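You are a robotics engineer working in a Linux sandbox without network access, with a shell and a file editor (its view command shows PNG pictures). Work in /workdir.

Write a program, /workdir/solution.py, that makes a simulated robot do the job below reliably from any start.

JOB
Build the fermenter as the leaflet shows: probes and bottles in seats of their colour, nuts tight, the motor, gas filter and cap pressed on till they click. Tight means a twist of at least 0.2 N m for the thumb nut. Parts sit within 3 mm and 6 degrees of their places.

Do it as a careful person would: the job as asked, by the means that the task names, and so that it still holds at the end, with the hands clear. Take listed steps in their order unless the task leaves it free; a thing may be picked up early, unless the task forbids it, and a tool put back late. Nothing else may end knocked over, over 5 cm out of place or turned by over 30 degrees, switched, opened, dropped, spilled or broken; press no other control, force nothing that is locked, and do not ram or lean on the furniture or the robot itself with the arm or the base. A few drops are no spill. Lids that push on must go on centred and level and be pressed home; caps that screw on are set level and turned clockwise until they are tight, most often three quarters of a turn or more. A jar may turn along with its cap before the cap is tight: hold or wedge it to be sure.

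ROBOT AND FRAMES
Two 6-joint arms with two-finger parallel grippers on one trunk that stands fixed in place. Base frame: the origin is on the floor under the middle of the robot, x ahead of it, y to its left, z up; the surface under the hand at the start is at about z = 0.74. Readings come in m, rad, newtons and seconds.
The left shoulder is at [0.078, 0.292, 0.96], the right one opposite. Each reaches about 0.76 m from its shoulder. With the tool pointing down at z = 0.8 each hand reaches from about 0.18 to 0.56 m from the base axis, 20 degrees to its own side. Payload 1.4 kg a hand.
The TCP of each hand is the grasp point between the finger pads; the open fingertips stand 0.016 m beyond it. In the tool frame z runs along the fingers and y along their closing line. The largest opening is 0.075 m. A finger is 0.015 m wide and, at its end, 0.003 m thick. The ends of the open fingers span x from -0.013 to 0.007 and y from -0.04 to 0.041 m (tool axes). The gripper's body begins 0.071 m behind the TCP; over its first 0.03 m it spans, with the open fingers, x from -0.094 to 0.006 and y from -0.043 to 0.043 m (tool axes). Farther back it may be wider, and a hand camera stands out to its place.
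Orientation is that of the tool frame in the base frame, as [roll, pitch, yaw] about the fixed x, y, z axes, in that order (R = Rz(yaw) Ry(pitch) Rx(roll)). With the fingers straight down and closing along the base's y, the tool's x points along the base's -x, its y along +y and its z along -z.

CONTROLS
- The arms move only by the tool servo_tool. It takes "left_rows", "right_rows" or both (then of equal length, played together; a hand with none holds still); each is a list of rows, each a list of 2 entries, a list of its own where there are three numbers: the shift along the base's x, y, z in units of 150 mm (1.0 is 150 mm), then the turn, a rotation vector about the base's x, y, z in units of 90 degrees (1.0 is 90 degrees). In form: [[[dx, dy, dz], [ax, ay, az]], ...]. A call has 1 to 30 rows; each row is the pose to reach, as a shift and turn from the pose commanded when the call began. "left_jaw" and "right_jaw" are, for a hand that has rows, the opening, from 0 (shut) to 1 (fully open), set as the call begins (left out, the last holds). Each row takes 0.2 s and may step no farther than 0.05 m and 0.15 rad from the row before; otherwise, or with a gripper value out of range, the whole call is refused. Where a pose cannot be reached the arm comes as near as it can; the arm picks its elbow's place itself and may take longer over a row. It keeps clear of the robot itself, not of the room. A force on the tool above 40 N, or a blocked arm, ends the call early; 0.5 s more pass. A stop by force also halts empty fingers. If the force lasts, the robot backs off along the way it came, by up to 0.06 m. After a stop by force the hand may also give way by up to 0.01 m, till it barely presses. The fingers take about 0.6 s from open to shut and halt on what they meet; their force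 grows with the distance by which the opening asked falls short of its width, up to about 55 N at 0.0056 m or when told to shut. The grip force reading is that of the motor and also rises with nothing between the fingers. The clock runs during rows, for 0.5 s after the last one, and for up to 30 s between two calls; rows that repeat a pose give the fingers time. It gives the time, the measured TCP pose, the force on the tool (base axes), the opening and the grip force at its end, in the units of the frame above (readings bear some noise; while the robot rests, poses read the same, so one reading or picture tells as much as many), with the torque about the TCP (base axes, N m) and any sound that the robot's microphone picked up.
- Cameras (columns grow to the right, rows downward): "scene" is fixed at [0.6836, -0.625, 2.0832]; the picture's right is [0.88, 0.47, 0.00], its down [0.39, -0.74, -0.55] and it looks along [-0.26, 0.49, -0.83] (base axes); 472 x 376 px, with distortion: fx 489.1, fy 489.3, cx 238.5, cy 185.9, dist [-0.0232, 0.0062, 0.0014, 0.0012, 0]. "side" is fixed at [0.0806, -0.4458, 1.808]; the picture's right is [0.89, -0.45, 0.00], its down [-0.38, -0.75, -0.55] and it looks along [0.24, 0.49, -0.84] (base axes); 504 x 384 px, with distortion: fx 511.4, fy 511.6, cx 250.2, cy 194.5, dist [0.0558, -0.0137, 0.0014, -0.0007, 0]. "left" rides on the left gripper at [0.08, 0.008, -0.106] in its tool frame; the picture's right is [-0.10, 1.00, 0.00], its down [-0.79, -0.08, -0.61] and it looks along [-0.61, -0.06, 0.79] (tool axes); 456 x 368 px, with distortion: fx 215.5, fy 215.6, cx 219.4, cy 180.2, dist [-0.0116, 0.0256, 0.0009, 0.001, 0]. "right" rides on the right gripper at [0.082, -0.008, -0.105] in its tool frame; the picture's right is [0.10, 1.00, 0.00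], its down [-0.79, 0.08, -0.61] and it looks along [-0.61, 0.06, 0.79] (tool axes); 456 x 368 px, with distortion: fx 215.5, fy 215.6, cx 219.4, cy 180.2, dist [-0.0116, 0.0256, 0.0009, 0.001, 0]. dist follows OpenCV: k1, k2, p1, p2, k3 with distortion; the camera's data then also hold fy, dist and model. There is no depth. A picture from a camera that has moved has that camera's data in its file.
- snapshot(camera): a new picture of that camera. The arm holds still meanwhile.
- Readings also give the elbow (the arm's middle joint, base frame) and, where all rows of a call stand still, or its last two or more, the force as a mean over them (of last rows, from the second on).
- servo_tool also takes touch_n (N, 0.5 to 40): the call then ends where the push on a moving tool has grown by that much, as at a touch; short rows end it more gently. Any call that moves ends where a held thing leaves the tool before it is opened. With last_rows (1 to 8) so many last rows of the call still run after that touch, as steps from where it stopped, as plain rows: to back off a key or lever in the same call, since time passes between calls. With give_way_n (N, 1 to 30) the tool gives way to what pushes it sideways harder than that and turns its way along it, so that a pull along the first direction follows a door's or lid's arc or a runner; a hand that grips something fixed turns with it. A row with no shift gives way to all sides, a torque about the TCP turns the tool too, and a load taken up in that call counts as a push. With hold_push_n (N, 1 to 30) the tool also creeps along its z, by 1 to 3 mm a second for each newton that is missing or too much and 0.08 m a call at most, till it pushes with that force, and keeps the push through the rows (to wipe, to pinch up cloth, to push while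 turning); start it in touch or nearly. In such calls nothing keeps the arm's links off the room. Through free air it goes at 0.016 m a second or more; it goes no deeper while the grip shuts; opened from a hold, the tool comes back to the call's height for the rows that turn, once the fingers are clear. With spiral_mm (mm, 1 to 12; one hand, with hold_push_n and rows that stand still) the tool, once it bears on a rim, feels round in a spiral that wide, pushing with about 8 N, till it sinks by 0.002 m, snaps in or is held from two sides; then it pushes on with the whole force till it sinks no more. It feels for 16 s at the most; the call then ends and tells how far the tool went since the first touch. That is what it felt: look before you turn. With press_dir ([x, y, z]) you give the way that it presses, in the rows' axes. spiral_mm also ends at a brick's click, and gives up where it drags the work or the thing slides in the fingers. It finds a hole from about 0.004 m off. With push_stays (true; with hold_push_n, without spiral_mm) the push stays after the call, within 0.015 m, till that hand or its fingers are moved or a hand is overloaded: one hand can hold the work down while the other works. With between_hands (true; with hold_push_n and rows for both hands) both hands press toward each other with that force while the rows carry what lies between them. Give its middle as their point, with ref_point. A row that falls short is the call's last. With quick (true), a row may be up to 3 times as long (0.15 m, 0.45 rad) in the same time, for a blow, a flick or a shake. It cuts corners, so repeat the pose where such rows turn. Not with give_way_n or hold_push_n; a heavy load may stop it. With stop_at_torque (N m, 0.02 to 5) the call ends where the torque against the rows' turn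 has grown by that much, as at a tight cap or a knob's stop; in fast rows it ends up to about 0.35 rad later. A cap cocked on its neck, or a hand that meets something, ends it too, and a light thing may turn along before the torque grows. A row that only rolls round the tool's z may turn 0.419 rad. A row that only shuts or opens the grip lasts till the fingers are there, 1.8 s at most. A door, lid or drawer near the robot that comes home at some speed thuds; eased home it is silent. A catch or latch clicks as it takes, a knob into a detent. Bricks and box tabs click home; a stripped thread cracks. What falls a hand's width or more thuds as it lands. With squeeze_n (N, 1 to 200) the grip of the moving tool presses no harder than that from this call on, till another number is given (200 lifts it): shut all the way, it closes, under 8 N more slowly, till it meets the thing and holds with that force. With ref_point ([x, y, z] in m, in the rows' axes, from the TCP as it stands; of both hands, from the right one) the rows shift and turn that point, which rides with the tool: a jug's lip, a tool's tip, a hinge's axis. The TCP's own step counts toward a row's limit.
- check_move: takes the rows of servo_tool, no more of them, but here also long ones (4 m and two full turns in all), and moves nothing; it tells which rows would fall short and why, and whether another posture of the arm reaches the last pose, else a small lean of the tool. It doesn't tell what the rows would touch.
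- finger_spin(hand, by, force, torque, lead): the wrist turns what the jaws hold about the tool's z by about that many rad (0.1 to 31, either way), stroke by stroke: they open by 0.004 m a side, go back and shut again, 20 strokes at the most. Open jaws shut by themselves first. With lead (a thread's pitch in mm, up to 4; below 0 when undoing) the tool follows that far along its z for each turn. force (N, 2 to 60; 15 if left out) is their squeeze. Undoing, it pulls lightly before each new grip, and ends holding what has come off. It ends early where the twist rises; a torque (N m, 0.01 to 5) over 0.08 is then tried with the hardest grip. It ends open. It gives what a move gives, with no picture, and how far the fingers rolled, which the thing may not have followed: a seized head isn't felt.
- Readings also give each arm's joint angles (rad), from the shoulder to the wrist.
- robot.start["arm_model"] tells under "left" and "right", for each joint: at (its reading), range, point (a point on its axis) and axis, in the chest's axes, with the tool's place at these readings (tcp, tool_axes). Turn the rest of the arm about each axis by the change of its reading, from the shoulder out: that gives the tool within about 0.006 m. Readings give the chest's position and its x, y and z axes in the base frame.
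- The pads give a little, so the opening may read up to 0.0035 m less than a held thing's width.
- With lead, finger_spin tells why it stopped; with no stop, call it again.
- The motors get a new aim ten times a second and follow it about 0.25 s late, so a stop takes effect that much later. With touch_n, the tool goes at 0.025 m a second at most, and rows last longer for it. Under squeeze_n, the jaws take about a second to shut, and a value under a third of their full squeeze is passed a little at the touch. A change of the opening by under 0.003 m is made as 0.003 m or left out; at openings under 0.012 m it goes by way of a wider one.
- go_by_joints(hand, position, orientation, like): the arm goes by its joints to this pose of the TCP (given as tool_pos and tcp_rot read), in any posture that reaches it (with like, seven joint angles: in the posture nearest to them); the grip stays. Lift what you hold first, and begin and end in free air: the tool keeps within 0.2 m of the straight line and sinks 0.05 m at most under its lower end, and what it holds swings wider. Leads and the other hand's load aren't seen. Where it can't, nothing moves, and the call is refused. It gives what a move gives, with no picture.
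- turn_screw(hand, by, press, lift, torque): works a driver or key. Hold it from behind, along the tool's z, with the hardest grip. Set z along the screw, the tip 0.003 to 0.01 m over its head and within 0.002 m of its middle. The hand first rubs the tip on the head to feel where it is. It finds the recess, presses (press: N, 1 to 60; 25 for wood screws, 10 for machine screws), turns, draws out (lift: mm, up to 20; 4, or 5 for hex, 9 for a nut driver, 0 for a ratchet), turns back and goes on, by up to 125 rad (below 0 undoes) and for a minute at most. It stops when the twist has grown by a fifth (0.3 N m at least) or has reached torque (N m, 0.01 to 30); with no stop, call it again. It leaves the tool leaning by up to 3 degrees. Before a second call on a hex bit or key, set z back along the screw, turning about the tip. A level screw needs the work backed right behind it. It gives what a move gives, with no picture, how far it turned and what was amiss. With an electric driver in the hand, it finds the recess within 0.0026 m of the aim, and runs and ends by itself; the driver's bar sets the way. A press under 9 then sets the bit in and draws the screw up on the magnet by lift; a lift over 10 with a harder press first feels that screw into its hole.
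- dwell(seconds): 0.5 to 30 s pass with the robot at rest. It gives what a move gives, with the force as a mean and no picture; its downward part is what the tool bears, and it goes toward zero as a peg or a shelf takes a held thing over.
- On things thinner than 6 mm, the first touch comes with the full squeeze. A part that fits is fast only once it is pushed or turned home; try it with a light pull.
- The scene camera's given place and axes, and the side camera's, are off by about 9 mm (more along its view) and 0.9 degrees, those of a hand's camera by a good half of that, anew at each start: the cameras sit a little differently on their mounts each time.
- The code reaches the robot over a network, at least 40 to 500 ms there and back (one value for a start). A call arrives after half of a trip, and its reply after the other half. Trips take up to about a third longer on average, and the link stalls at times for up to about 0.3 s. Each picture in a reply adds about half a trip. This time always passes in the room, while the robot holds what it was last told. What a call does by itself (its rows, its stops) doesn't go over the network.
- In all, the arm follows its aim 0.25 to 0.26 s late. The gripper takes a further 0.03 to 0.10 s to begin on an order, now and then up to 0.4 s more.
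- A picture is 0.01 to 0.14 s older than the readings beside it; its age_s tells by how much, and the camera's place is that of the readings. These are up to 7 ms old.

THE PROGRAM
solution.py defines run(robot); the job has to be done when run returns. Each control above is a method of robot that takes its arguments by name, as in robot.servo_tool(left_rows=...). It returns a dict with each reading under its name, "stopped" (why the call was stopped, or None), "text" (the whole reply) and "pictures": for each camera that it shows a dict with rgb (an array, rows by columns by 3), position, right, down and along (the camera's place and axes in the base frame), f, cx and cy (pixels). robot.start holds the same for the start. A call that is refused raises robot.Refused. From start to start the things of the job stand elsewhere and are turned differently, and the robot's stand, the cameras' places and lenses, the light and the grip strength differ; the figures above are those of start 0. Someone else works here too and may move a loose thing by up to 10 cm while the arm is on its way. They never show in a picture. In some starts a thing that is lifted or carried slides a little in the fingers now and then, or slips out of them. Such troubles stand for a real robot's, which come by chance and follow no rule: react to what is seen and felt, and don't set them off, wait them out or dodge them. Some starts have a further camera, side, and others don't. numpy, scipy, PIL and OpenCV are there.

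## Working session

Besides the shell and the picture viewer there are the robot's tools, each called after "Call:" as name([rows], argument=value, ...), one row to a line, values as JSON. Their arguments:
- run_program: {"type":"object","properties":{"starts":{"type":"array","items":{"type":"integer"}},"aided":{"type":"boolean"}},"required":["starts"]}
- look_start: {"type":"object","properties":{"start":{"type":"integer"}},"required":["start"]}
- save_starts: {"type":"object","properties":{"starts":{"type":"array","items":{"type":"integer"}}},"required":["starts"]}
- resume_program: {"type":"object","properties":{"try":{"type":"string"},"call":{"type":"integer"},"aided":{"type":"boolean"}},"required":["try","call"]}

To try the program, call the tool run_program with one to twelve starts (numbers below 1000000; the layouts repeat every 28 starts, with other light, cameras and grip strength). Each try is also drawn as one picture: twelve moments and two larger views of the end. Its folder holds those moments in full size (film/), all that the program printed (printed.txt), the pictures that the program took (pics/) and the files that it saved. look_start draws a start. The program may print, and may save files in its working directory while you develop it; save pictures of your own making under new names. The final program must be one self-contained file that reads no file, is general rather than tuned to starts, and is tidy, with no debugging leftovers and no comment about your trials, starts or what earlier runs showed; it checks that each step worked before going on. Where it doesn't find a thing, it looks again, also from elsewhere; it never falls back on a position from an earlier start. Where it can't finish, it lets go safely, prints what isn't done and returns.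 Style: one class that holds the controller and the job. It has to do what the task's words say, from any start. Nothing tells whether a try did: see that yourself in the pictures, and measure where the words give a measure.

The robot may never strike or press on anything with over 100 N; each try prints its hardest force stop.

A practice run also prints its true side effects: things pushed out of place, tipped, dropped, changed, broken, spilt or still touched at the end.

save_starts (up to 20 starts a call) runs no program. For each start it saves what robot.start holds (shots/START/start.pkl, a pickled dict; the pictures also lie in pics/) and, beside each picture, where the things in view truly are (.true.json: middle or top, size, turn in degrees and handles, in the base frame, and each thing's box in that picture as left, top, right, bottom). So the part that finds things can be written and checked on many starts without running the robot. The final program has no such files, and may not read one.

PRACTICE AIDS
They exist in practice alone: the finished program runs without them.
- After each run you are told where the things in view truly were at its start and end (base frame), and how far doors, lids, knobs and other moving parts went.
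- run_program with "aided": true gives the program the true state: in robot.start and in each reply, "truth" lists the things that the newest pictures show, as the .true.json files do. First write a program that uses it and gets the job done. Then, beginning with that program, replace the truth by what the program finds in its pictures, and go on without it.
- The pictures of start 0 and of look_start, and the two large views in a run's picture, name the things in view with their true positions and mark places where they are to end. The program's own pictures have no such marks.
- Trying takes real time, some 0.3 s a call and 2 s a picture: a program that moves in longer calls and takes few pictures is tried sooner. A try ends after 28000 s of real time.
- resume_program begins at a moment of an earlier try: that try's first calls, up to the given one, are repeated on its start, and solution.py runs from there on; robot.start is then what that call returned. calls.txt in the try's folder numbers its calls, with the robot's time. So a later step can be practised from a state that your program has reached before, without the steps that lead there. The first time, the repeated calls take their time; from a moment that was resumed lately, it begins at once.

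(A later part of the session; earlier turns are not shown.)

```bash
cd /workdir && ls runs | tail -5 && grep -n "RESULT" runs/031*/log.txt | cut -c1-200 && tail -25 runs/031*/log.txt | cut -c1-260
```

```text
030_start155
030_start156
030_start159
030_start164
031_start147
14:[115 p39 313s c9] RESULT 89.0  tilt 56 hd 30 cost 6 az 43 op 4.8 sag 335 [-1.5 -0.6 19.1] 22
33:[131 p43 342s c10] RESULT 85.5  tilt 45 hd 24 cost 5 az 24 op 6.6 sag 2 [-0.6  1.   5.7] 0
50:[147 p48 365s c11] RESULT 82.0  tilt 45 hd 18 cost 5 az 8 op 6.3 sag 10 [-3.7 -0.3  2. ] 1
69:[166 p52 393s c12] RESULT 89.0  tilt 54 hd 27 cost 6 az 14 op 4.5 sag 65 [-1.   0.  10.2] 4
88:[186 p57 422s c13] RESULT 85.5  tilt 54 hd 21 cost 6 az 56 op 7.2 sag 14 [-2.9 -0.2  5.4] 1
106:[206 p62 450s c14] RESULT 82.0  tilt 55 hd 31 cost 6 az 48 op 6.0 sag 86 [-3.  -0.2  2.2] 5
124:[222 p66 475s c15] RESULT 89.0  tilt 54 hd 24 cost 6 az 33 op 7.2 sag 119 [-1.9  0.1  5.3] 7
142:[240 p71 502s c16] RESULT 85.5  tilt 54 hd 33 cost 6 az 30 op 7.8 sag -0 [-3.   0.3  1.6] 1
161:[258 p75 529s c17] RESULT 82.0  tilt 55 hd 27 cost 6 az 10 op 5.4 sag 253 [-2.9  0.2 -2.7] 16
180:[274 p79 556s c18] RESULT 89.0  tilt 50 hd 21 cost 6 az 3 op 6.9 sag -11 [-0.6  0.6  7.6] 1
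198:[291 p83 582s c19] RESULT 85.5  tilt 54 hd 30 cost 6 az 59 op 7.8 sag -4 [-3.4 -0.4  2.9] 1
213:[305 p86 604s c28] RESULT it does not show in the fingers as it should
[285 p81 572s c19]  steer [0.6 1.7] -> [0.4 1.2] 2
[286 p81 575s c19]  jaws (0,) op 7.8 F [-3.1 -1.5  0.1] M [0.04, -0.04, 0.01] 43.0
[287 p81 577s c19]  slide err [-0.6 -0.3 -3.1] op 7.8 F [ 0.6  0.8 -1.9] M [0.03, -0.03, 0.01]
[288 p82 577s c19] look l cage:0.60/144/0.4
[288 p82 577s c19]  hold moved [ 0.1 -0.6  0.2][1.7 5.6 6. ] TRUE [212.2 439.7  70. ] z [ 25. 114.] tilt 0 yaw -119.0 est [215.7 443.8  70.1]
[290 p82 582s c19]  slide err [-0.7 -0.4 -1.1] op 7.8 F [-4.6 -2.  -1.7] M [0.0, -0.07, 0.0]
[291 p83 582s c19] look l cage:0.61/143/0.1
[291 p83 582s c19]  hold moved [ 0.  -0.1  0. ][0.6 0.  0.4] TRUE [211.2 439.7  61. ] z [ 16. 106.] tilt 1 yaw -119.0 est [214.8 443.3  60.9]
[291 p83 582s c19] RESULT 85.5  tilt 54 hd 30 cost 6 az 59 op 7.8 sag -4 [-3.4 -0.4  2.9] 1
[292 p83 585s c19]  slide err [-0.2  0.8  0.9] op 7.8 F [-3.2 -1.4 -0.5] M [-0.03, -0.06, -0.01]
[294 p83 588s c19]  press (1.5,) False in berth [ 0.2  0.2 -0.5] axis [5.5 4.1] op 7.8 F [-2.6 -2.   0.2] M [-0.02, -0.03, 0.03]
[295 p83 589s c20]  jaws (0.0118,) op 11.7 F [-4.4 -1.1 -0.7] M [0.02, -0.03, -0.01] 0.0
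[296 p83 591s c20]  slide err [1.  0.4 2.6] op 11.7 F [-0.5  0.  -0.3] M [0.0, 0.0, 0.02]
[297 p84 591s c20] look l cage:0.52/95/2.0
[297 p84 591s c20]  LET GO cage True in berth [-1.   1.9  0.1] axis [1.3 5.5] TRUE [221.2 445.7  44. ] z [ 0. 88.] tilt 0 yaw -109.0 est [222.5 448.2  44.1]
[299 p84 595s c20]  cross l [668.9 615.9 864.4] tilt 55 hd 24 err [ 2.5 -0.3  4.3]
[300 p85 595s c20] look l cage:0.50/95/1.7
[301 p85 598s c20]  slide err [1.7 0.2 2.8] op 23.7 F [-0.7 -1.  -0.7] M [0.02, -0.05, 0.0]
[302 p85 599s c20]  dip want 2.9 dq [ 2.9  4.3  2.3 -1.6  2.7  1. ] op 23.7 F [-3.4 -1.7  0.7] M [-0.02, 0.0, 0.01]
[302 p85 599s c20]  steer [ 0.9 -0.2] -> [ 0.9 -0.2] 0
[303 p85 601s c20]  jaws (0,) op 7.5 F [-0.4  0.1  1.5] M [-0.04, 0.17, -0.02] 43.2
[304 p85 604s c20]  slide err [3.1 1.9 7.2] op 5.4 F [-1.4  0.1 -0.3] M [0.04, 0.03, 0.01]
[305 p86 604s c20] look l cage:0.02/144/1.1
[305 p86 604s c28] RESULT it does not show in the fingers as it should
[305 p86 604s c28] END mem 137
```

```bash
cd /workdir && cat src/f_state.py src/g_motion.py
```

```text
def require(condition, complaint):
    if not condition:
        raise RuntimeError(complaint)


def cheapest(choices):
    """The choice of least cost, or None if none will do."""
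    return min((choice for choice in choices if choice.cost < np.inf), key=lambda choice: choice.cost, default=None)


class Builder:
    """The controller and the job."""

    def __init__(self, robot):
        self.robot, self.troubles = robot, (RuntimeError, ValueError, robot.Refused)
        self.random = np.random.default_rng(0)
        self.nodes, self.covariance, self.views = [], np.zeros((0, 0)), []
        self.clicked, self.whim, self.snags = False, 0, []
        self.arms = [self.add_arm(name, robot.start) for name in HANDS]
        self.read(robot.start)
        for arm in self.arms:
            arm.mount = inverse(forward(arm.chain, arm.joints)) @ camera_pose(robot.start["pictures"][arm.name])
            arm.camera.local = arm.mount
        self.things = [self.add_thing(name) for name in ("robot", "base", "rack", "leaflet")]
        self.trunk, self.base, self.rack, self.leaflet = self.things
        self.trunk.known = True
        self.attach(self.trunk, None, pose(UP * TABLE_Z), doubt((1, 1, 1), (1, 1, 2)))
        self.parts = [self.add_thing(part.name, part) for part in LEAFLET]
        self.things += self.parts

    # ------------------------------------------------------------ what is where (the Kalman filter)

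    def add_node(self, parent, spread, **fields):
        node = Record(slot=slice(len(self.covariance), len(self.covariance) + 6), basis=np.eye(6), **fields)
        self.nodes.append(node)
        self.covariance = np.pad(self.covariance, (0, 6))
        self.attach(node, parent, np.eye(4), spread)
        return node

    def add_thing(self, name, part=None):
        return self.add_node(None, 0, name=name, part=part, shape=SHAPES[name], known=False, seen=False, missed=False,
                             doubted=False, placed=False, done=False, score=0, hunch=None, decoys=[], width=None,
                             play=None, top=None, top_frame=0)

    def add_arm(self, name, start):
        """An arm is a chain of nodes, one for each kind of error, from its stand to its camera."""
        chain = make_chain(start["arm_model"][name], start["chest position"])
        stand = self.add_node(None, doubt((8, 4, 3), (5, 14, 5), pose(chain.points[0])))
        links = self.add_node(stand, doubt(12, 45))
        flange = self.add_node(links, doubt(1.5, 6))
        tool = self.add_node(flange, WOBBLE)
        camera = self.add_node(tool, doubt((4, 4, 7), 6))
        elbow, knuckle, motor = chain.points[2:5]
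        sleeves = sleeve(elbow, knuckle, 38 * MM), sleeve(motor, motor + unit(motor - chain.wrist) * 58 * MM, 31 * MM)
        return Record(name=name, chain=chain, stand=stand, links=links, flange=flange, tool=tool, camera=camera,
                      joints=chain.at, aim=chain.at, offsets=np.zeros(6), slack=np.zeros(6), held=None,
                      sleeves=sleeves, drag=np.ones((2, 6)), breakaway=None, calls_in_step=None, parked=False)

    def attach(self, node, parent, local, spread):
        """Sets a node anew, forgetting what was known of it."""
        node.parent, node.local = parent, local
        self.covariance[node.slot] = self.covariance[:, node.slot] = 0
        self.covariance[node.slot, node.slot] = spread

    def unsettle(self):
        """After a hard push, the base may stand a little differently among the things around it."""
        for thing in self.things:
            if thing is self.base or thing.parent is self.base and not thing.placed:
                self.covariance[thing.slot, thing.slot] += doubt((4, 4, 0), (0, 0, 15))

    def rates(self, node):
        """How the errors of all nodes move one of them."""
        rates = np.zeros((6, len(self.covariance)))
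        while node:
            rates[:, node.slot] = adjoint(frame_of(node)) @ node.basis
            node = node.parent
        return rates

    def bending(self, arm, joints):
        """How far the joints truly stand from their readings."""
        return arm.offsets + arm.slack + SAG_PER_LEVER * joint_rates(arm.chain, joints, HAND_MIDDLE)[..., 2]

    def pose_links(self, arm):
        joints = arm.joints + self.bending(arm, arm.joints)
        arm.links.local = forward(arm.chain, joints)
        rates = joint_rates(arm.chain, joints, (0, 0, 0)).reshape(6, 2, 3)
        arm.links.basis = (rates @ arm.links.local[:3, :3]).reshape(6, 6).T

    def tools_at(self, arm, joints):
        bent = joints + self.bending(arm, joints)
        return arm.stand.local @ forward(arm.chain, bent) @ arm.flange.local @ arm.tool.local

    def joints_for(self, arm, tools):
        bent = backward(arm.chain, inverse(arm.stand.local) @ tools @ inverse(arm.flange.local @ arm.tool.local))
        return bent - self.bending(arm, bent - self.bending(arm, bent))

    def read(self, reply):
        """Takes in a reply's readings. What was learnt of an arm's wobble fades as it moves."""
        self.clicked |= any(sound in str(reply.get("heard")) for sound in ("snap", "click"))
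        for arm in self.arms:
            reading = {key.removeprefix(arm.name + "_"): value for key, value in reply.items()}
            tool = pose(reading["tool_pos"], Rotation.from_euler("xyz", reading["tcp_rot"]).as_matrix())
            joints = np.array(reading["joint angles"])[JOINTS]
            joints += np.clip(backward(arm.chain, tool) - joints, -0.006, 0.006)
            moved, arm.joints = joints - arm.joints, joints
            arm.slack = np.clip(arm.slack - moved, -BACKLASH, BACKLASH)
            arm.opening, arm.force, arm.moment = reading["opening"], reading["ft_force"], reading["moment"]
            keep, wobble = np.exp(-length(moved) / 0.8), arm.tool
            wobble.local = pose(keep * wobble.local[:3, 3], keep * rotation_vector(wobble.local))
            self.covariance[wobble.slot] *= keep
            self.covariance[:, wobble.slot] *= keep
            self.covariance[wobble.slot, wobble.slot] += (1 - keep ** 2) * WOBBLE
            self.pose_links(arm)

    def scene(self, view, without=None):
        things = [(thing.shape, frame_of(thing)) for thing in self.things if thing.known and thing is not without]
        veils = [(veil, frame_of(thing)) for veil, thing in ((TRUNK_VEIL, self.trunk), (FLOOR_VEIL, self.base))
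                 if thing.known and thing is not without]
        return things + veils + [(shape, view.camera @ view.tool) for shape in view.hand]

    def spread_in_view(self, arm, node, frame):
        """How the errors of all nodes move a node against a camera, and the covariance of that."""
        rates = adjoint(inverse(frame)) @ (self.rates(node) - self.rates(arm.camera))
        return rates, rates @ self.covariance @ rates.T

    def correct(self, rates, spread, fit):
        gain = self.covariance @ rates.T @ inverse(np.eye(6) + fit.information @ spread)
        change = gain @ fit.pull
        self.covariance -= gain @ fit.information @ (rates @ self.covariance)
        self.covariance = (self.covariance + self.covariance.T) / 2
        for node in self.nodes:
            node.local = node.local @ pose(*change[node.slot].reshape(2, 3))
        for arm in self.arms:
            arm.offsets = arm.offsets + change[arm.links.slot]
            self.pose_links(arm)

    def observe(self, arm, view, thing):
        """Fits a thing to the newest view, and corrects everything by it if it shows as it should."""
        frame, others = frame_of(thing), self.scene(view, thing)
        rates, spread = self.spread_in_view(arm, thing, frame)
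        distance = length(apply(frame, thing.shape.centre) - view.camera[:3, 3])
        spread += doubt(distance, distance / thing.shape.reach, pose(thing.shape.centre)) * 0.4
        fit = fit_shape(view, thing.shape, frame, spread, others)
        if thing.play is not None and fit.evidence > 8 and (thing is arm.held or fit.support < 0.6):
            shifted = fit_shape(view, thing.shape, frame, spread + thing.play, others)
            oddness = shifted.move @ np.linalg.solve(spread + thing.play, shifted.move)
            hurdle = 0.1 + 1 / fit.evidence if thing is arm.held else 0.02 + min(0.007 * oddness, 0.1)
            if shifted.support > max(fit.support + hurdle + 1 / fit.evidence, 0.44):
                fit, spread = shifted, spread + thing.play
                self.covariance[thing.slot, thing.slot] += thing.play
        thing.seen = fit.support > 0.36 and fit.support > min(0.34 + 0.02 * fit.shift, 0.54)
        thing.missed = not thing.seen and fit.evidence > 14
        if thing.seen:
            self.correct(rates, spread, fit)
            view.camera = frame_of(arm.camera)
        return fit

    def still_picture(self, arm):
        """A picture from a hand's camera, taken anew if the arm has moved since the last readings."""
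        for _ in range(3):
            picture = self.robot.snapshot(camera=arm.name)["pictures"][arm.name]
            if length((camera_pose(picture) - forward(arm.chain, arm.joints) @ arm.mount)[:3, 3]) < 1.4 * MM:
                break
            self.read(self.robot.dwell(seconds=0.5))
        return picture

    def look(self, arm):
        """Takes a picture and corrects everything by the known things in it."""
        view = make_view(self.still_picture(arm))
        view.camera, view.tool, view.arm = frame_of(arm.camera), inverse(arm.camera.local), arm
        view.hand = finger_shape(arm.opening), palm_shape(arm.opening)
        for thing in [self.base, self.rack, *self.parts]:
            thing.seen = thing.missed = False
            if thing.known and remoteness(view, thing.shape, frame_of(thing)) < 0.35:
                self.observe(arm, view, thing)
        view.spread = self.spread_in_view(arm, None, np.eye(4))[1]
        return view

    # ------------------------------------------------------------ moving an arm

    def play(self, arm, aims, opening=None, **options):
        """Sends joint aims as rows of tool poses."""
        if arm.calls_in_step is None:
            self.fall_in_step(arm)
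        aims = np.clip(aims, arm.chain.low, arm.chain.high)
        aims = even_rows(arm.chain, [arm.aim, *aims], (140 if options.get("quick") else 47) * MM)
        if opening is not None:
            options[arm.name + "_jaw"] = float(np.clip(opening / FULL_OPENING, 0, 1))
        arm.parked = False
        for batch in np.array_split(aims, (len(aims) + 29) // 30):
            start, tools = forward(arm.chain, arm.aim), forward(arm.chain, batch)
            shifts, turns = tools[:, :3, 3] - start[:3, 3], rotation_vector(tools @ inverse(start))
            options[arm.name + "_rows"] = np.stack([shifts / 0.15, turns / (90 * DEG)], 1).tolist()
            reply = self.robot.servo_tool(**options)
            self.read(reply)
            arm.aim, arm.calls_in_step = batch[-1], arm.calls_in_step + 1
            if reply["stopped"] or any("out of reach" in key for key in reply):
                arm.calls_in_step = None
                if "force" in str(reply["stopped"]):
                    self.unsettle()
                require(not reply["stopped"], reply["stopped"])
                break

    def fall_in_step(self, arm):
        """Rows count from the commanded pose, which is never read, so now and then it is set to a known one."""
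        arm.aim, arm.calls_in_step = np.clip(self.aims_for(arm, arm.joints), arm.chain.low, arm.chain.high), 0
        tool = forward(arm.chain, arm.aim)
        angles = Rotation.from_matrix(tool[:3, :3]).as_euler("xyz")
        try:
            self.read(self.robot.go_by_joints(hand=arm.name, position=tool[:3, 3].tolist(),
                                              orientation=angles.tolist(), like=np.insert(arm.aim, 2, 0).tolist()))
        except self.robot.Refused:
            arm.calls_in_step = CALLS_IN_STEP

    def aims_for(self, arm, joints, ways=0.0, push=0.0):
        """Where the soft joints are aimed so as to bear what is held, push down, and slide some ways."""
        weight, middle = 0.0, PINCH
        if arm.held:
            weight, middle = arm.held.part.weight, apply(arm.held.local, UP * arm.held.shape.centre[2])
        strain = (weight - push) * joint_rates(arm.chain, joints, middle)[..., 2] / STIFFNESS
        levers = joint_rates(arm.chain, joints, HAND_MIDDLE)[..., 2]
        lag = (FRICTION_LAG + LAG_PER_LEVER * abs(levers)) * (1 + weight / 25) * np.where(ways > 0, *arm.drag)
        return joints + strain + DROOP_PER_LEVER * levers + ways * lag

    def glide(self, arm, path, stride, opening=None, free=True):
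        """Follows a path of joint angles with each aim ahead by its joint's friction, which free moves measure."""
        rows = even_rows(arm.chain, [arm.joints, *path], stride)
        steps = np.diff([arm.joints, *rows], axis=0)
        aims, rest = self.aims_for(arm, rows, np.clip(steps / 0.0008, -1, 1)), self.aims_for(arm, rows[-1])
        self.play(arm, [*aims, aims[-1], aims[-1], rest], opening)
        if free and len(rows) > 2:
            steady = np.array([(steps[-3:] > 0.004).all(0), (steps[-3:] < -0.004).all(0)])
            short = np.clip((rows[-1] - arm.joints) / (aims[-1] - rest + 1e-9), -0.4, 0.4)
            arm.drag = np.clip(arm.drag + (0.1 if arm.held else 0.3) * short * steady, 0.3, 2)

    def slide(self, arm, goal, stride=10 * MM, opening=None, free=True):
        """Moves the tool straight to a pose."""
        start = frame_of(arm.tool)
        move = inverse(start) @ goal
        shares = np.linspace(0, 1, int(length(move[:3, 3]) / stride) + 2)[1:]
        tools = np.array([start @ pose(share * move[:3, 3], share * rotation_vector(move)) for share in shares])
        self.glide(arm, self.joints_for(arm, tools), 1.2 * stride, opening, free)

    def steer(self, arm, miss, tolerance, joints=WRIST[:2]):
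        """Nudges wrist joints, which yield smoothly to short pulses, till a function of the tool pose is near zero."""
        for count in range(8):
            misses = np.array([miss(tool) for tool in self.tools_at(arm, arm.joints + 1e-3 * np.eye(7, 6))])
            if length(misses[6]) < tolerance * (1 + count / 8):
                break
            wanted, before = np.zeros(6), arm.joints
            wanted[joints] = np.clip(np.linalg.solve((misses[joints] - misses[6]).T, -1e-3 * misses[6]), -0.04, 0.04)
            ways = np.sign(wanted) * (abs(wanted) > min(2 * tolerance, 0.9 * abs(wanted).max()))
            pulse = ways * (abs(wanted) / 0.7 + np.where(ways > 0, *arm.breakaway))
            self.play(arm, self.aims_for(arm, before) + np.outer((1, 1, 0.3), pulse))
            short = np.clip(1.1 * (wanted - arm.joints + before) * ways, -0.005, 0.005)
            arm.breakaway = np.clip(arm.breakaway + short * [ways > 0, ways < 0], 0.001, 0.03)

    def set_jaws(self, arm, opening, squeeze=200):
        """Moves the fingers while the arm rests without strain."""
        self.play(arm, [arm.joints] * (8 if opening == 0 else 4), opening, squeeze_n=squeeze)

    def reliefs(self, without=None, fitted=()):
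        """Height maps of what stands on the table, as it is now or once some more parts are fitted."""
        things = [thing for thing in self.things if (thing.known or thing in fitted) and thing is not without
                  and all(thing is not arm.held for arm in self.arms)]
        for thing in things:
            frame = self.final_frame(thing) if thing in fitted else frame_of(thing)
            if abs((frame - thing.top_frame) * (0.1, 0.1, 0.1, 1)).max() > 0.5 * MM:
                thing.top, thing.top_frame = top_view(thing.shape, frame), frame
        return reliefs_of(thing.top for thing in things)

    def hazard(self, arm, joints, opening, reliefs, passing=False):
        """The cost of how near the arm comes to things, at each of some joint angles."""
        points, shares = hand_points(opening, arm.mount)
        tools, moves = self.tools_at(arm, joints), link_moves(arm.chain, joints)
        cost = crowding(reliefs, scatter(tools, points), 1.0 if passing else shares)
        links = [scatter(arm.stand.local @ move, link) for move, link in zip(moves[ELBOW:], arm.sleeves)]
        cost += crowding(reliefs, np.hstack(links))
        near = np.flatnonzero(tools[:, 0, 3] < 0.33)
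        as_read = scatter(moves[-1][near] @ arm.chain.tool, points)
        room = (abs(as_read - TRUNK_MIDDLE) - TRUNK_GUARD).max(2).min(1)
        cost[near] += np.where(room < 0, CROWDING_COST[-1], np.interp(room, (0, 15 * MM), (6, 0)))
        if not passing:
            cost += np.minimum(crowding(reliefs, scatter(tools, SIGHT_LINE)) / 10, 2.5)
        elif arm.held:
            cost += crowding(reliefs, scatter(tools @ arm.held.local, arm.held.shape.skin))
        return cost

    def awkwardness(self, arm, tools, opening, reliefs, passing=False):
        """The cost of tool poses, for the joints and for what stands near; infinite where one won't do."""
        joints = self.joints_for(arm, tools)
        room = joint_room(arm.chain, joints)
        cost = np.where(room > 0.04, 5 * np.clip(1 - room / 0.25, 0, 1) ** 2, np.inf)
        cost += 4 * (joints[:, 4] - np.pi / 2) ** 2
        for snag in self.snags:
            cost += 20 * (abs((tools - snag) * (1, 1, 1, 10)).max((1, 2)) < 0.15)
        for batch in np.array_split(np.flatnonzero(room > 0.04), len(tools) // 300 + 1):
            if len(batch):
                cost[batch] += self.hazard(arm, joints[batch], opening, reliefs, passing)
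        return np.where(cost < CROWDING_COST[-1], cost, np.inf)

    def travel(self, arm, goal, opening=None):
        """Takes the tool up, across and down to a pose, with the other arm out of the way."""
        for other in self.arms:
            if other is not arm:
                self.park(other)
        self.cross(arm, goal, opening)
        if length((frame_of(arm.tool) - goal)[:3, 3]) > 30 * MM:
            self.cross(arm, goal, opening)
        require(length((frame_of(arm.tool) - goal)[:3, 3]) < 40 * MM, "the arm fell short")

    def park(self, arm):
        if not arm.parked:
            side = np.sign(arm.chain.points[0, 1])
            self.cross(arm, pose((0.22, 0.56 * side, 1.04)) @ pointing(side, 0.3))
            arm.parked = True

    def ladder(self, arm, tool, opening, reliefs):
        """Joint angles that lift the tool in steps, with the hazard up to each. The steps go aside from what
        stands close, and lean the tool outward where reach runs short."""
        rungs, hazards = [self.joints_for(arm, tool)], [0]
        while tool[2, 3] < 1.2:
            foot = apply(tool @ arm.held.local, (0, 0, 0)) if arm.held else tool[:3, 3]
            across = unit(np.cross(UP, foot - arm.chain.points[0]))
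            tools = RUNGS[:, None] @ hinge(across, -np.arange(0, 20, 2) * DEG, foot) @ tool
            within = joint_room(arm.chain, self.joints_for(arm, tools)) > 0.04
            ways = np.flatnonzero(within.any(1))
            if not len(ways):
                break
            tools = tools[ways, within.argmax(1)[ways]]
            joints = self.joints_for(arm, tools)
            costs = self.hazard(arm, joints, opening, reliefs, True) + np.where(ways, 0.5, 0.02)
            tool = tools[costs.argmin()]
            rungs.append(joints[costs.argmin()])
            hazards.append(hazards[-1] + costs.min())
        return np.array(rungs), hazards

    def check_reach(self, arm, goal, tolerance):
        nearest = self.tools_at(arm, np.clip(self.joints_for(arm, goal), arm.chain.low, arm.chain.high))
        require(length((nearest - goal)[:3, 3]) < tolerance, "it is out of reach")

    def cross(self, arm, goal, opening=None):
        if arm.calls_in_step is None or arm.calls_in_step >= CALLS_IN_STEP:
            self.fall_in_step(arm)
        self.check_reach(arm, goal, 25 * MM)
        arm.breakaway = np.full((2, 6), 0.009 + 0.001 * (arm.held.part.weight if arm.held else 0))
        start, reliefs, width = frame_of(arm.tool), self.reliefs(), opening or arm.opening
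        (up, climb), (down, descent) = self.ladder(arm, start, width, reliefs), self.ladder(arm, goal, width, reliefs)
        routes = {}
        for height in np.arange(min(start[2, 3], goal[2, 3]), 1.25, RUNG):
            i, j = (int(np.clip(round((height - tool[2, 3]) / RUNG), 0, len(rungs) - 1))
                    for tool, rungs in ((start, up), (goal, down)))
            hazard = self.hazard(arm, even_rows(arm.chain, [up[i], down[j]], 12 * MM), width, reliefs, True)
            routes[i, j] = climb[i] + 5 * hazard.sum() + descent[j]
            if not hazard.any():
                break
        i, j = min(routes, key=routes.get)
        self.glide(arm, [*up[1:i + 1], *down[j::-1]], 35 * MM, opening)
```

```bash
cd /workdir && cat cg2.py | head -30; python cg2.py 030 028 027 026 2>&1 | cut -c1-200 | head -60
```

```text
import glob,re,sys,numpy as np
rows=[]
for d in sorted(sum((glob.glob(f"runs/{r}_*") for r in sys.argv[1:]),[])):
    try: t=open(d+'/log.txt').read()
    except: continue
    for s in re.split(r'\] plan ',t)[1:]:
        if not s.startswith('cage') or 'held' in s.split('\n')[0]: continue
        s=s.split('LET GO')[0].split('RECOVERED')[0]
        m=re.search(r'tilt (\d+)',s); j=re.search(r'jaws \(0,\) op (\S+).* (\S+)\n',s)
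        if not j: continue
        ops=re.findall(r'op (\S+)',s[j.end():])
        H=[np.array(x.split(),float) for x in re.findall(r'hold moved \[.*?\]\[(.*?)\]',s)]
        T=re.findall(r'hold moved \[(.*?)\]',s)
        P=re.search(r'PRINT cage: (.{0,50})',s)
        rows.append((int(m[1]),d[5:].replace('_start','/'),j[1],j[2],'ops',*ops[:2],ops[-3] if len(ops)>3 else '','rx',*[f'{h[0]:.0f}' for h in H[:4]],'ry',f'{sum(h[1] for h in H):.0f}','INJ' if 'INJECT' in s else '',P[1] if P else ''))
print(len(rows))
for r in sorted(rows): print(*r)
37
0 030/156 4.7 35.5 ops 4.7 4.7 4.7 rx 7 2 0 2 ry -4  
5 026/89 6.2 45.4 ops 6.2 6.2 6.2 rx -12 1 1 -1 ry -7  
5 028/113 7.2 46.7 ops 7.2 7.2 7.2 rx 11 -1 -1 1 ry -1  
5 030/141 6.6 44.5 ops 6.6 6.1 6.1 rx -13 -57 -2 -2 ry 33  
5 030/145 6.3 48.7 ops 6.3 6.3 6.3 rx -15 1 1 -1 ry -3  
10 026/104 5.5 34.9 ops 5.5 5.5 5.5 rx -17 -0 0 -28 ry 18  
10 026/107 4.6 35.6 ops 4.6 4.6 4.6 rx -21 1 -1 -23 ry 17  
10 026/109 4.5 50.8 ops 4.5 4.5 4.5 rx -18 -4 -2 1 ry 0  
10 026/92 6.3 46.1 ops 6.3 6.3 6.3 rx -15 1 2 -1 ry 1  
10 028/118 6.4 47.8 ops 6.4 6.4 6.4 rx -6 2 1 -0 ry -3  
10 028/127 7.0 43.1 ops 7.0 7.0 7.0 rx -10 2 1 -1 ry -1  
10 028/135 4.6 36.0 ops 4.6 4.6 4.6 rx -10 3 2 -0 ry -1  
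10 028/135 5.8 36.2 ops 5.5 4.9 4.9 rx -99 ry 10  it does not show in the fingers as it should
10 030/155 6.5 47.7 ops 6.5 6.5 6.5 rx -8 0 1 -0 ry -2  
10 030/159 6.8 44.8 ops 6.8 6.8 6.8 rx -6 3 0 -1 ry -0  
15 026/98 4.5 33.5 ops 4.5 4.5 4.5 rx 8 -3 -0 1 ry -4  
15 028/123 4.6 34.4 ops 4.6 4.6 4.6 rx -21 1 -0 -0 ry -2  
15 030/151 4.7 34.2 ops 4.7 4.7 4.7 rx -31 3 1 -1 ry -4  
20 026/94 4.3 51.8 ops 4.3 4.3 4.3 rx -11 4 1 0 ry -4  
20 028/124 5.9 32.7 ops 5.9 5.5 5.5 rx -74 -88 -4 -45 ry -12  
20 028/137 4.1 51.1 ops 6.0  rx ry 0  stopped in row 5 (left hand): the held thing left 
20 028/137 7.0 43.9 ops 7.0 6.4 6.2 rx -6 -4 0 2 ry -11  
25 028/134 6.0 32.4 ops 6.0 6.0 6.0 rx -48 2 1 -0 ry -2  
25 030/142 6.9 43.8 ops 6.9 6.9 6.9 rx -1 2 1 1 ry 8  
30 026/84 4.8 33.0 ops 4.8 4.8 4.8 rx -40 2 1 0 ry -3  
30 026/97 5.9 35.2 ops 5.6 5.9  rx 68 ry -1 INJ injected slip
30 028/112 6.7 46.5 ops 6.7 6.7 6.7 rx -2 -2 -1 0 ry -8  
30 028/125 5.7 34.0 ops 5.5 5.5 5.5 rx 236 30 1 2 ry -97  
30 030/140 4.7 33.1 ops 4.7 4.7 4.7 rx -25 4 1 0 ry -6  
35 026/108 4.6 35.8 ops 4.6 4.6 4.6 rx -10 1 1 0 ry -7  
35 026/110 4.1 51.9 ops 4.1 4.1 4.1 rx 26 -1 0 0 ry -9  
35 028/136 4.6 35.7 ops 4.6 4.6 4.6 rx -14 -0 -0 -0 ry 1  
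35 030/143 6.8 47.3 ops 6.8 6.8 6.8 rx 9 1 0 -0 ry 3  
35 030/164 4.6 36.1 ops 4.6 4.6 4.6 rx -16 2 2 0 ry -6  
40 026/101 6.1 31.8 ops 6.1 6.1 6.1 rx 10 1 0 0 ry -7  
45 028/129 6.6 46.9 ops 6.6 6.2 6.2 rx 5 2 2 -0 ry -9  
55 030/147 6.6 45.7 ops 6.0 2.4 2.4 rx 141 -0 -0 0 ry -59  it would not go in
```

```bash
cd /workdir && cat src/h_search.py; cat ed.py
```

```text
    # ------------------------------------------------------------ finding things

    def best_view(self, arm, spots, wanted, earlier=(), low=0.98):
        """The high pose, unlike some earlier ones, that shows most of the wanted spots, and how well it shows each."""
        count, shoulder = 900, arm.chain.points[0]
        bearing, radius, height, twist, tilt = self.random.uniform((-1.3, 0.2, low, -1.7, -0.3),
                                                                   (1.3, 0.5, low + 0.08, 1.7, 0.6), (count, 5)).T
        tools = pointing(bearing + twist, tilt) @ hinge((1, 0, 0), self.random.uniform(-0.4, 0.4, count))
        tools[:, :3, 3] = np.c_[shoulder[0] + radius * np.cos(bearing), shoulder[1] + radius * np.sin(bearing), height]
        reliefs = self.reliefs()
        tools = tools[self.awkwardness(arm, tools, FULL_OPENING, reliefs, True) < 2.5]
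        shown = visibility(tools @ arm.camera.local, spots, reliefs[..., 0])
        gain = shown @ wanted
        for joints in earlier:
            gain *= np.minimum(length((self.joints_for(arm, tools) - joints) * (1, 1, 1, 1, 2, 1)), 1.5)
        return tools[gain.argmax()], shown[gain.argmax()]

    def inspect(self, thing, unlike=None):
        """Takes a close, slanting look at a thing, from another side than some earlier view."""
        middle, reliefs = apply(frame_of(thing), thing.shape.centre), self.reliefs()
        heading, tilt, roll, distance = self.random.uniform((-2.8, 0.1, -0.5, 0.05), (2.8, 0.9, 0.5, 0.22), (900, 4)).T
        tools = pose(middle) @ pointing(heading, tilt) @ hinge((1, 0, 0), roll)
        tools[:, :3, 3] -= tools[:, :3, 2] * (distance + thing.shape.reach)[:, None]
        cameras, top = tools @ self.arms[0].camera.local, np.r_[middle[:2], heights_at(reliefs[..., 3], middle)]
        sides, shown = unit(cameras[:, :3, 3] - middle), visibility(cameras, top[None], self.reliefs(thing)[..., 0])
        costs = 25 * distance + 12 * abs(sides[:, 2] - 0.5) - 20 * shown[:, 0]
        if unlike:
            costs -= 6 * length(sides - unit(unlike.camera[:3, 3] - middle))
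        costs = costs + [self.awkwardness(arm, tools, FULL_OPENING, reliefs, True) + arm.parked for arm in self.arms]
        require(np.isfinite(costs.min()), "no camera can get near it")
        side, best = np.unravel_index(costs.argmin(), costs.shape)
        self.travel(self.arms[side], tools[best], FULL_OPENING)
        return self.look(self.arms[side])

    def keep(self, view, sought=None):
        """Keeps a view for finding things, tied to the base."""
        view.open, view.anchor = open_table(view, self.scene(view, sought)), inverse(frame_of(self.base)) @ view.camera
        self.views = self.views[-19:] + [view]

    def observe_fingers(self, arm, view):
        fingers, palm = view.hand
        rates, spread = self.spread_in_view(arm, arm.tool, frame_of(arm.tool))
        spread += doubt(0.2, 3)
        fit = fit_shape(view, fingers, frame_of(arm.tool), spread, [(palm, frame_of(arm.tool))])
        if fit.support > 0.5:
            self.correct(rates, spread, fit)
            view.camera, view.tool = frame_of(arm.camera), inverse(arm.camera.local)

    def calibrate(self, arm):
        """Learns an arm's errors from views of its own fingers and of the base."""
        spots, earlier = np.mgrid[-0.1:0.11:0.04, -0.14:0.15:0.04, 0.05:0.06].reshape(3, -1).T, []
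        for _ in range(14):
            middle = frame_of(self.base)[:3, 3] if self.base.known else (0.38, self.random.uniform(0, 0.2), TABLE_Z)
            self.travel(arm, self.best_view(arm, middle + spots, np.ones(len(spots)), earlier)[0], FULL_OPENING)
            view = self.look(arm)
            self.observe_fingers(arm, view)
            if not self.base.known:
                self.keep(view)
                if self.locate(self.base):
                    self.observe(arm, view, self.base)
                self.base.known, self.views = self.base.seen, []
            if self.base.seen:
                self.observe(arm, view, self.trunk)
                self.keep(view)
                earlier.append(arm.joints)
            if len(earlier) == 4:
                return
        raise RuntimeError("the base is not to be seen")

    def weigh(self, thing, parent, frame, spread):
        """Fits a thing near a pose to the kept views. Returns a sighting, scored by how well they bear it out."""
        given, trust, evidence, count = spread, 0, 0, 0
        for view in sorted(self.views, key=lambda view: remoteness(view, thing.shape, frame)):
            if remoteness(view, thing.shape, frame) > 0.5 or count == (4 if thing.part else 8):
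                break
            to_thing = adjoint(inverse(frame))
            unsure = spread + (doubt(1.2, 4) if self.base.known else to_thing @ view.spread @ to_thing.T)
            fit = fit_shape(view, thing.shape, frame, unsure, self.scene(view, thing))
            trust, evidence = trust + fit.support * fit.evidence, evidence + fit.evidence
            count += fit.evidence > 0
            if fit.support > 0.4:
                gain = spread @ inverse(np.eye(6) + fit.information @ unsure)
                frame = frame @ pose(*(gain @ fit.pull).reshape(2, 3))
                spread = spread - 0.8 * gain @ fit.information @ spread
            if count == 2 and trust < 0.1 * evidence:
                break
        return Record(score=trust / (evidence + 4), trust=trust, parent=parent, frame=frame, spread=given)

    def candidates(self, thing):
        """Poses at which a thing may be, with the node that each rests on and how unsure it is."""
        part = thing.part
        if part and thing.parent and (part.parent == "base" or self.named(part.parent).placed):
            home = self.home_berth(thing)
            yield home.parent, frame_of(home), doubt((2, 2, 4), (40, 40, 0), pose(thing.shape.centre))
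        if part and part.hangs and self.rack.known:
            for berth in self.rack_berths(thing):
                yield self.rack, frame_of(berth), doubt((1, 1, 0.3), (15, 15, 0), pose(UP * part.hangs))
        taken, reach = self.reliefs(self.trunk)[..., 0] > TABLE_Z + MM, (5, 5, 0.2) if part else (15, 25, 0)
        if thing is self.leaflet:
            taken[:map_cells(apply(frame_of(self.base), self.base.shape.high))[0]] = True
        for attitude in [np.eye(4)] + (part.lies if part else []):
            lying, sway = abs(attitude[2, 2]) < 0.9, 1.3 / thing.shape.reach
            headings = np.arange(-24, 25, 3) if not part else np.arange(0, 360, 6 if lying or part.keyed else 360)
            turn = (0, sway, max(60, 5 * sway)) if lying else (0, 0, 60 * (len(headings) > 1))
            spread = doubt(reach, turn, inverse(attitude))
            for frame in likely_places(self.views, thing.shape, attitude, headings * DEG, taken, 5):
                yield self.base if self.base.known else None, frame, spread

    def tumbles(self, thing, frame):
        """The ways in which a thing can rest on a level surface at about a pose, as candidates."""
        middle = apply(frame, thing.shape.centre)
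        ceiling = np.clip(middle[2] - 4 * MM, TABLE_Z + MM, heights_at(self.reliefs()[..., 2], middle) + 5 * MM)
        spot = pose((*middle[:2], LEVELS[LEVELS < ceiling].max()))
        for attitude in [np.eye(4)] + thing.part.lies:
            lying = abs(attitude[2, 2]) < 0.9
            spread = doubt((3, 3, 0.3), (0, 60 * lying, 200 * lying), inverse(attitude))
            for heading in range(0, 360, 30 if lying else 360):
                yield self.base, spot @ hinge(UP, heading * DEG) @ attitude, spread

    def first_sighting(self, thing):
        """The best sighting of a thing in the rack or on the table, where it stands more likely than it lies."""
        best = Record(score=0, frame=np.eye(4))
        for candidate in self.candidates(thing):
            best = max(best, self.weigh(thing, *candidate), key=lambda seen: seen.score * (4 + is_upright(seen.frame)))
            if best.score > 0.6 and thing is not self.leaflet:
                break
        return best

    def stray_sighting(self, thing, extent):
        """The best sighting of a thing that may have fallen any way up onto anything. Besides meeting edges
        where it should, it has to explain as many edges and pixels as any other good one does."""
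        shape, frame, views = thing.shape, frame_of(thing), self.views[-7:]
        for view in views:
            expect(view, self.scene(view))
        strays = stray_poses(views, shape, [np.eye(4)] + thing.part.lies, self.reliefs()[..., 0],
                             apply(frame, shape.centre), extent, self.random)
        if thing.part.reversible:
            strays = strays @ hinge((1, 0, 0), np.pi * (strays[:, 2, 2] < 0), shape.centre)
        spread = doubt(2, 2 / shape.reach, pose(shape.centre))
        candidates = [(self.base, stray, spread) for stray in [frame, *strays]] + list(self.candidates(thing))
        for place in [frame, *strays[:1]]:
            candidates += self.tumbles(thing, place)
        sightings = [self.weigh(thing, *candidate) for candidate in candidates]
        for sighting, decoy in itertools.product(sightings, thing.decoys):
            sighting.score *= length(apply(sighting.frame, shape.centre) - decoy) > 35 * MM or sighting.score > 0.55
        best = max(sightings, key=lambda sighting: sighting.score)
        good = [sighting for sighting in sightings if sighting.score > max(0.7 * best.score, 0.3)]
        covers = [np.sum([cover(view, shape, sighting.frame) for view in views], 0) for sighting in good]
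        for sighting, (gain, area) in zip(good, covers):
            if not thing.part.wall:
                sighting.score *= np.clip(gain / max(np.max(covers, 0)[0], 0.15 * area, 1), 0, 1) ** 2
            sighting.score *= (sighting.trust / max(other.trust for other in good)) ** 0.4
            sighting.score *= 1.05 if sighting.spread is spread else 1.15
        return max(good, key=lambda sighting: sighting.score, default=best)

    def locate(self, thing, enough=0.42, extent=0.12):
        """Looks for a thing in the kept views; for one that was lost, mainly within an extent of its last place."""
        for view in self.views:
            view.camera = frame_of(self.base) @ view.anchor
        lost = thing.part and thing.parent
        best = self.stray_sighting(thing, extent) if lost else self.first_sighting(thing)
        thing.score, thing.hunch = best.score, best.frame[:3, 3] if best.score > 0.2 else None
        if best.score > enough:
            self.attach(thing, best.parent, inverse(frame_of(best.parent)) @ best.frame,
                        best.spread * (4 if thing is self.base else 1))
            thing.known, thing.doubted = True, bool(lost) or not is_upright(best.frame)
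            thing.play = best.spread if thing.part else None
            for view in self.views:
                view.open = np.minimum(view.open, open_table(view, [(thing.shape, best.frame)]))
        return thing.known

    def locate_all(self, enough):
        for name in SEARCH_ORDER:
            for thing in self.things:
                if thing.name == name and not thing.known:
                    self.locate(thing, enough)

    def survey(self, sought, middle, extent, sharpness, limit):
        """Looks over the table from ever new places, around a point first, until some things are found."""
        (x0, y0), (x1, y1) = WORK_AREA
        spots = np.mgrid[x0:x1:0.025, y0:y1:0.025, TABLE_Z + 0.012:1].reshape(3, -1).T
        wanted = 1 / (1 + length((spots - middle)[:, :2] / extent) ** sharpness)
        for view in self.views:
            wanted *= 1 - 0.6 * visibility(view.camera[None], spots, self.reliefs()[..., 0])[0]
        next_try = 0.45 * wanted.sum()
        for count in range(limit):
            wanted *= heights_at(self.reliefs()[..., 3], spots) < spots[:, 2] + 5 * MM
            low = 0.89 if count > 10 and count % 2 else 0.98
            offers = [(arm, *self.best_view(arm, spots, wanted, low=low)) for arm in self.arms if not arm.held]
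            arm, tool, shown = max(offers, key=lambda offer: offer[2] @ wanted / (1 + offer[0].parked))
            self.travel(arm, tool, FULL_OPENING)
            self.keep(self.look(arm))
            wanted *= 1 - 0.7 * shown
            if len(self.views) > 1 and (wanted.sum() < next_try or count % 5 == 4):
                self.locate_all(max(0.45 - 0.008 * count, 0.36))
                if all(thing.known for thing in sought):
                    return
                for thing in sought:
                    if not thing.known and thing.hunch is not None:
                        wanted[length(spots - thing.hunch).argsort()[:4]] += 0.1 * wanted.sum()
                next_try = 0.55 * wanted.sum()

    def search(self, thing):
        """Looks afresh for a thing, from where it was last known outward, and then closely at how it rests."""
        self.views, view, lost_at = [], None, frame_of(thing if thing.parent else self.base)
        if not thing.known:
            self.survey([thing], lost_at[:3, 3], 0.09 if thing.parent else 1.0, 3.5, 30)
        if not thing.known:
            thing.decoys = []
            raise RuntimeError("it is nowhere to be seen")
        self.views = self.views[-1:]
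        with contextlib.suppress(RuntimeError):
            for _ in range(2):
                view = self.inspect(thing, view)
                self.keep(view, thing)
        self.lose(thing)
        if not (view and self.locate(thing, np.clip(0.86 - thing.score - 0.05 * self.whim, 0.33, 0.42), 15 * MM)):
            thing.decoys.append(apply(frame_of(thing), thing.shape.centre))
            thing.local = inverse(frame_of(self.base)) @ lost_at
            raise RuntimeError("what looked like it is something else")
        thing.doubted = False
import re,glob
def find(key):
    r=[p for p in sorted(glob.glob('/workdir/src/*.py')) if key in open(p).read()]
    assert len(r)==1,(key,r); return r[0]
def rep(a,b,n=1):
    p=find(a); s=open(p).read(); assert s.count(a)==n,(a,s.count(a)); open(p,'w').write(s.replace(a,b))
def span(name,ind):
    key=f'\n{ind}def {name}('; p=find(key); s=open(p).read(); a=s.index(key)+1
    m=re.search(r'\n\n+'+(' {0,4}' if ind else '')+r'\S',s[a:]); b=a+m.start()+1 if m else len(s)
    return p,s,a,b
def put(code,after=None):
    """replace (or insert after) functions"""
    code=code.strip('\n'); ind='    ' if code.startswith(' ') else ''
    for part in re.split(r'\n\n+(?='+ind+'def )',code):
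        name=re.match(r'\s*def (\w+)',part).group(1)
        try: p,s,a,b=span(name,ind); s=s[:a]+part+'\n'+s[b:]
        except AssertionError: p,s,a,b=span(after,ind); s=s[:b]+('\n' if ind else '\n\n')+part+'\n'+s[b:]
        open(p,'w').write(s); after=name
def cut(name,ind='    '):
    p,s,a,b=span(name,ind); open(p,'w').write(s[:a].rstrip('\n')+'\n'+s[b:])
```

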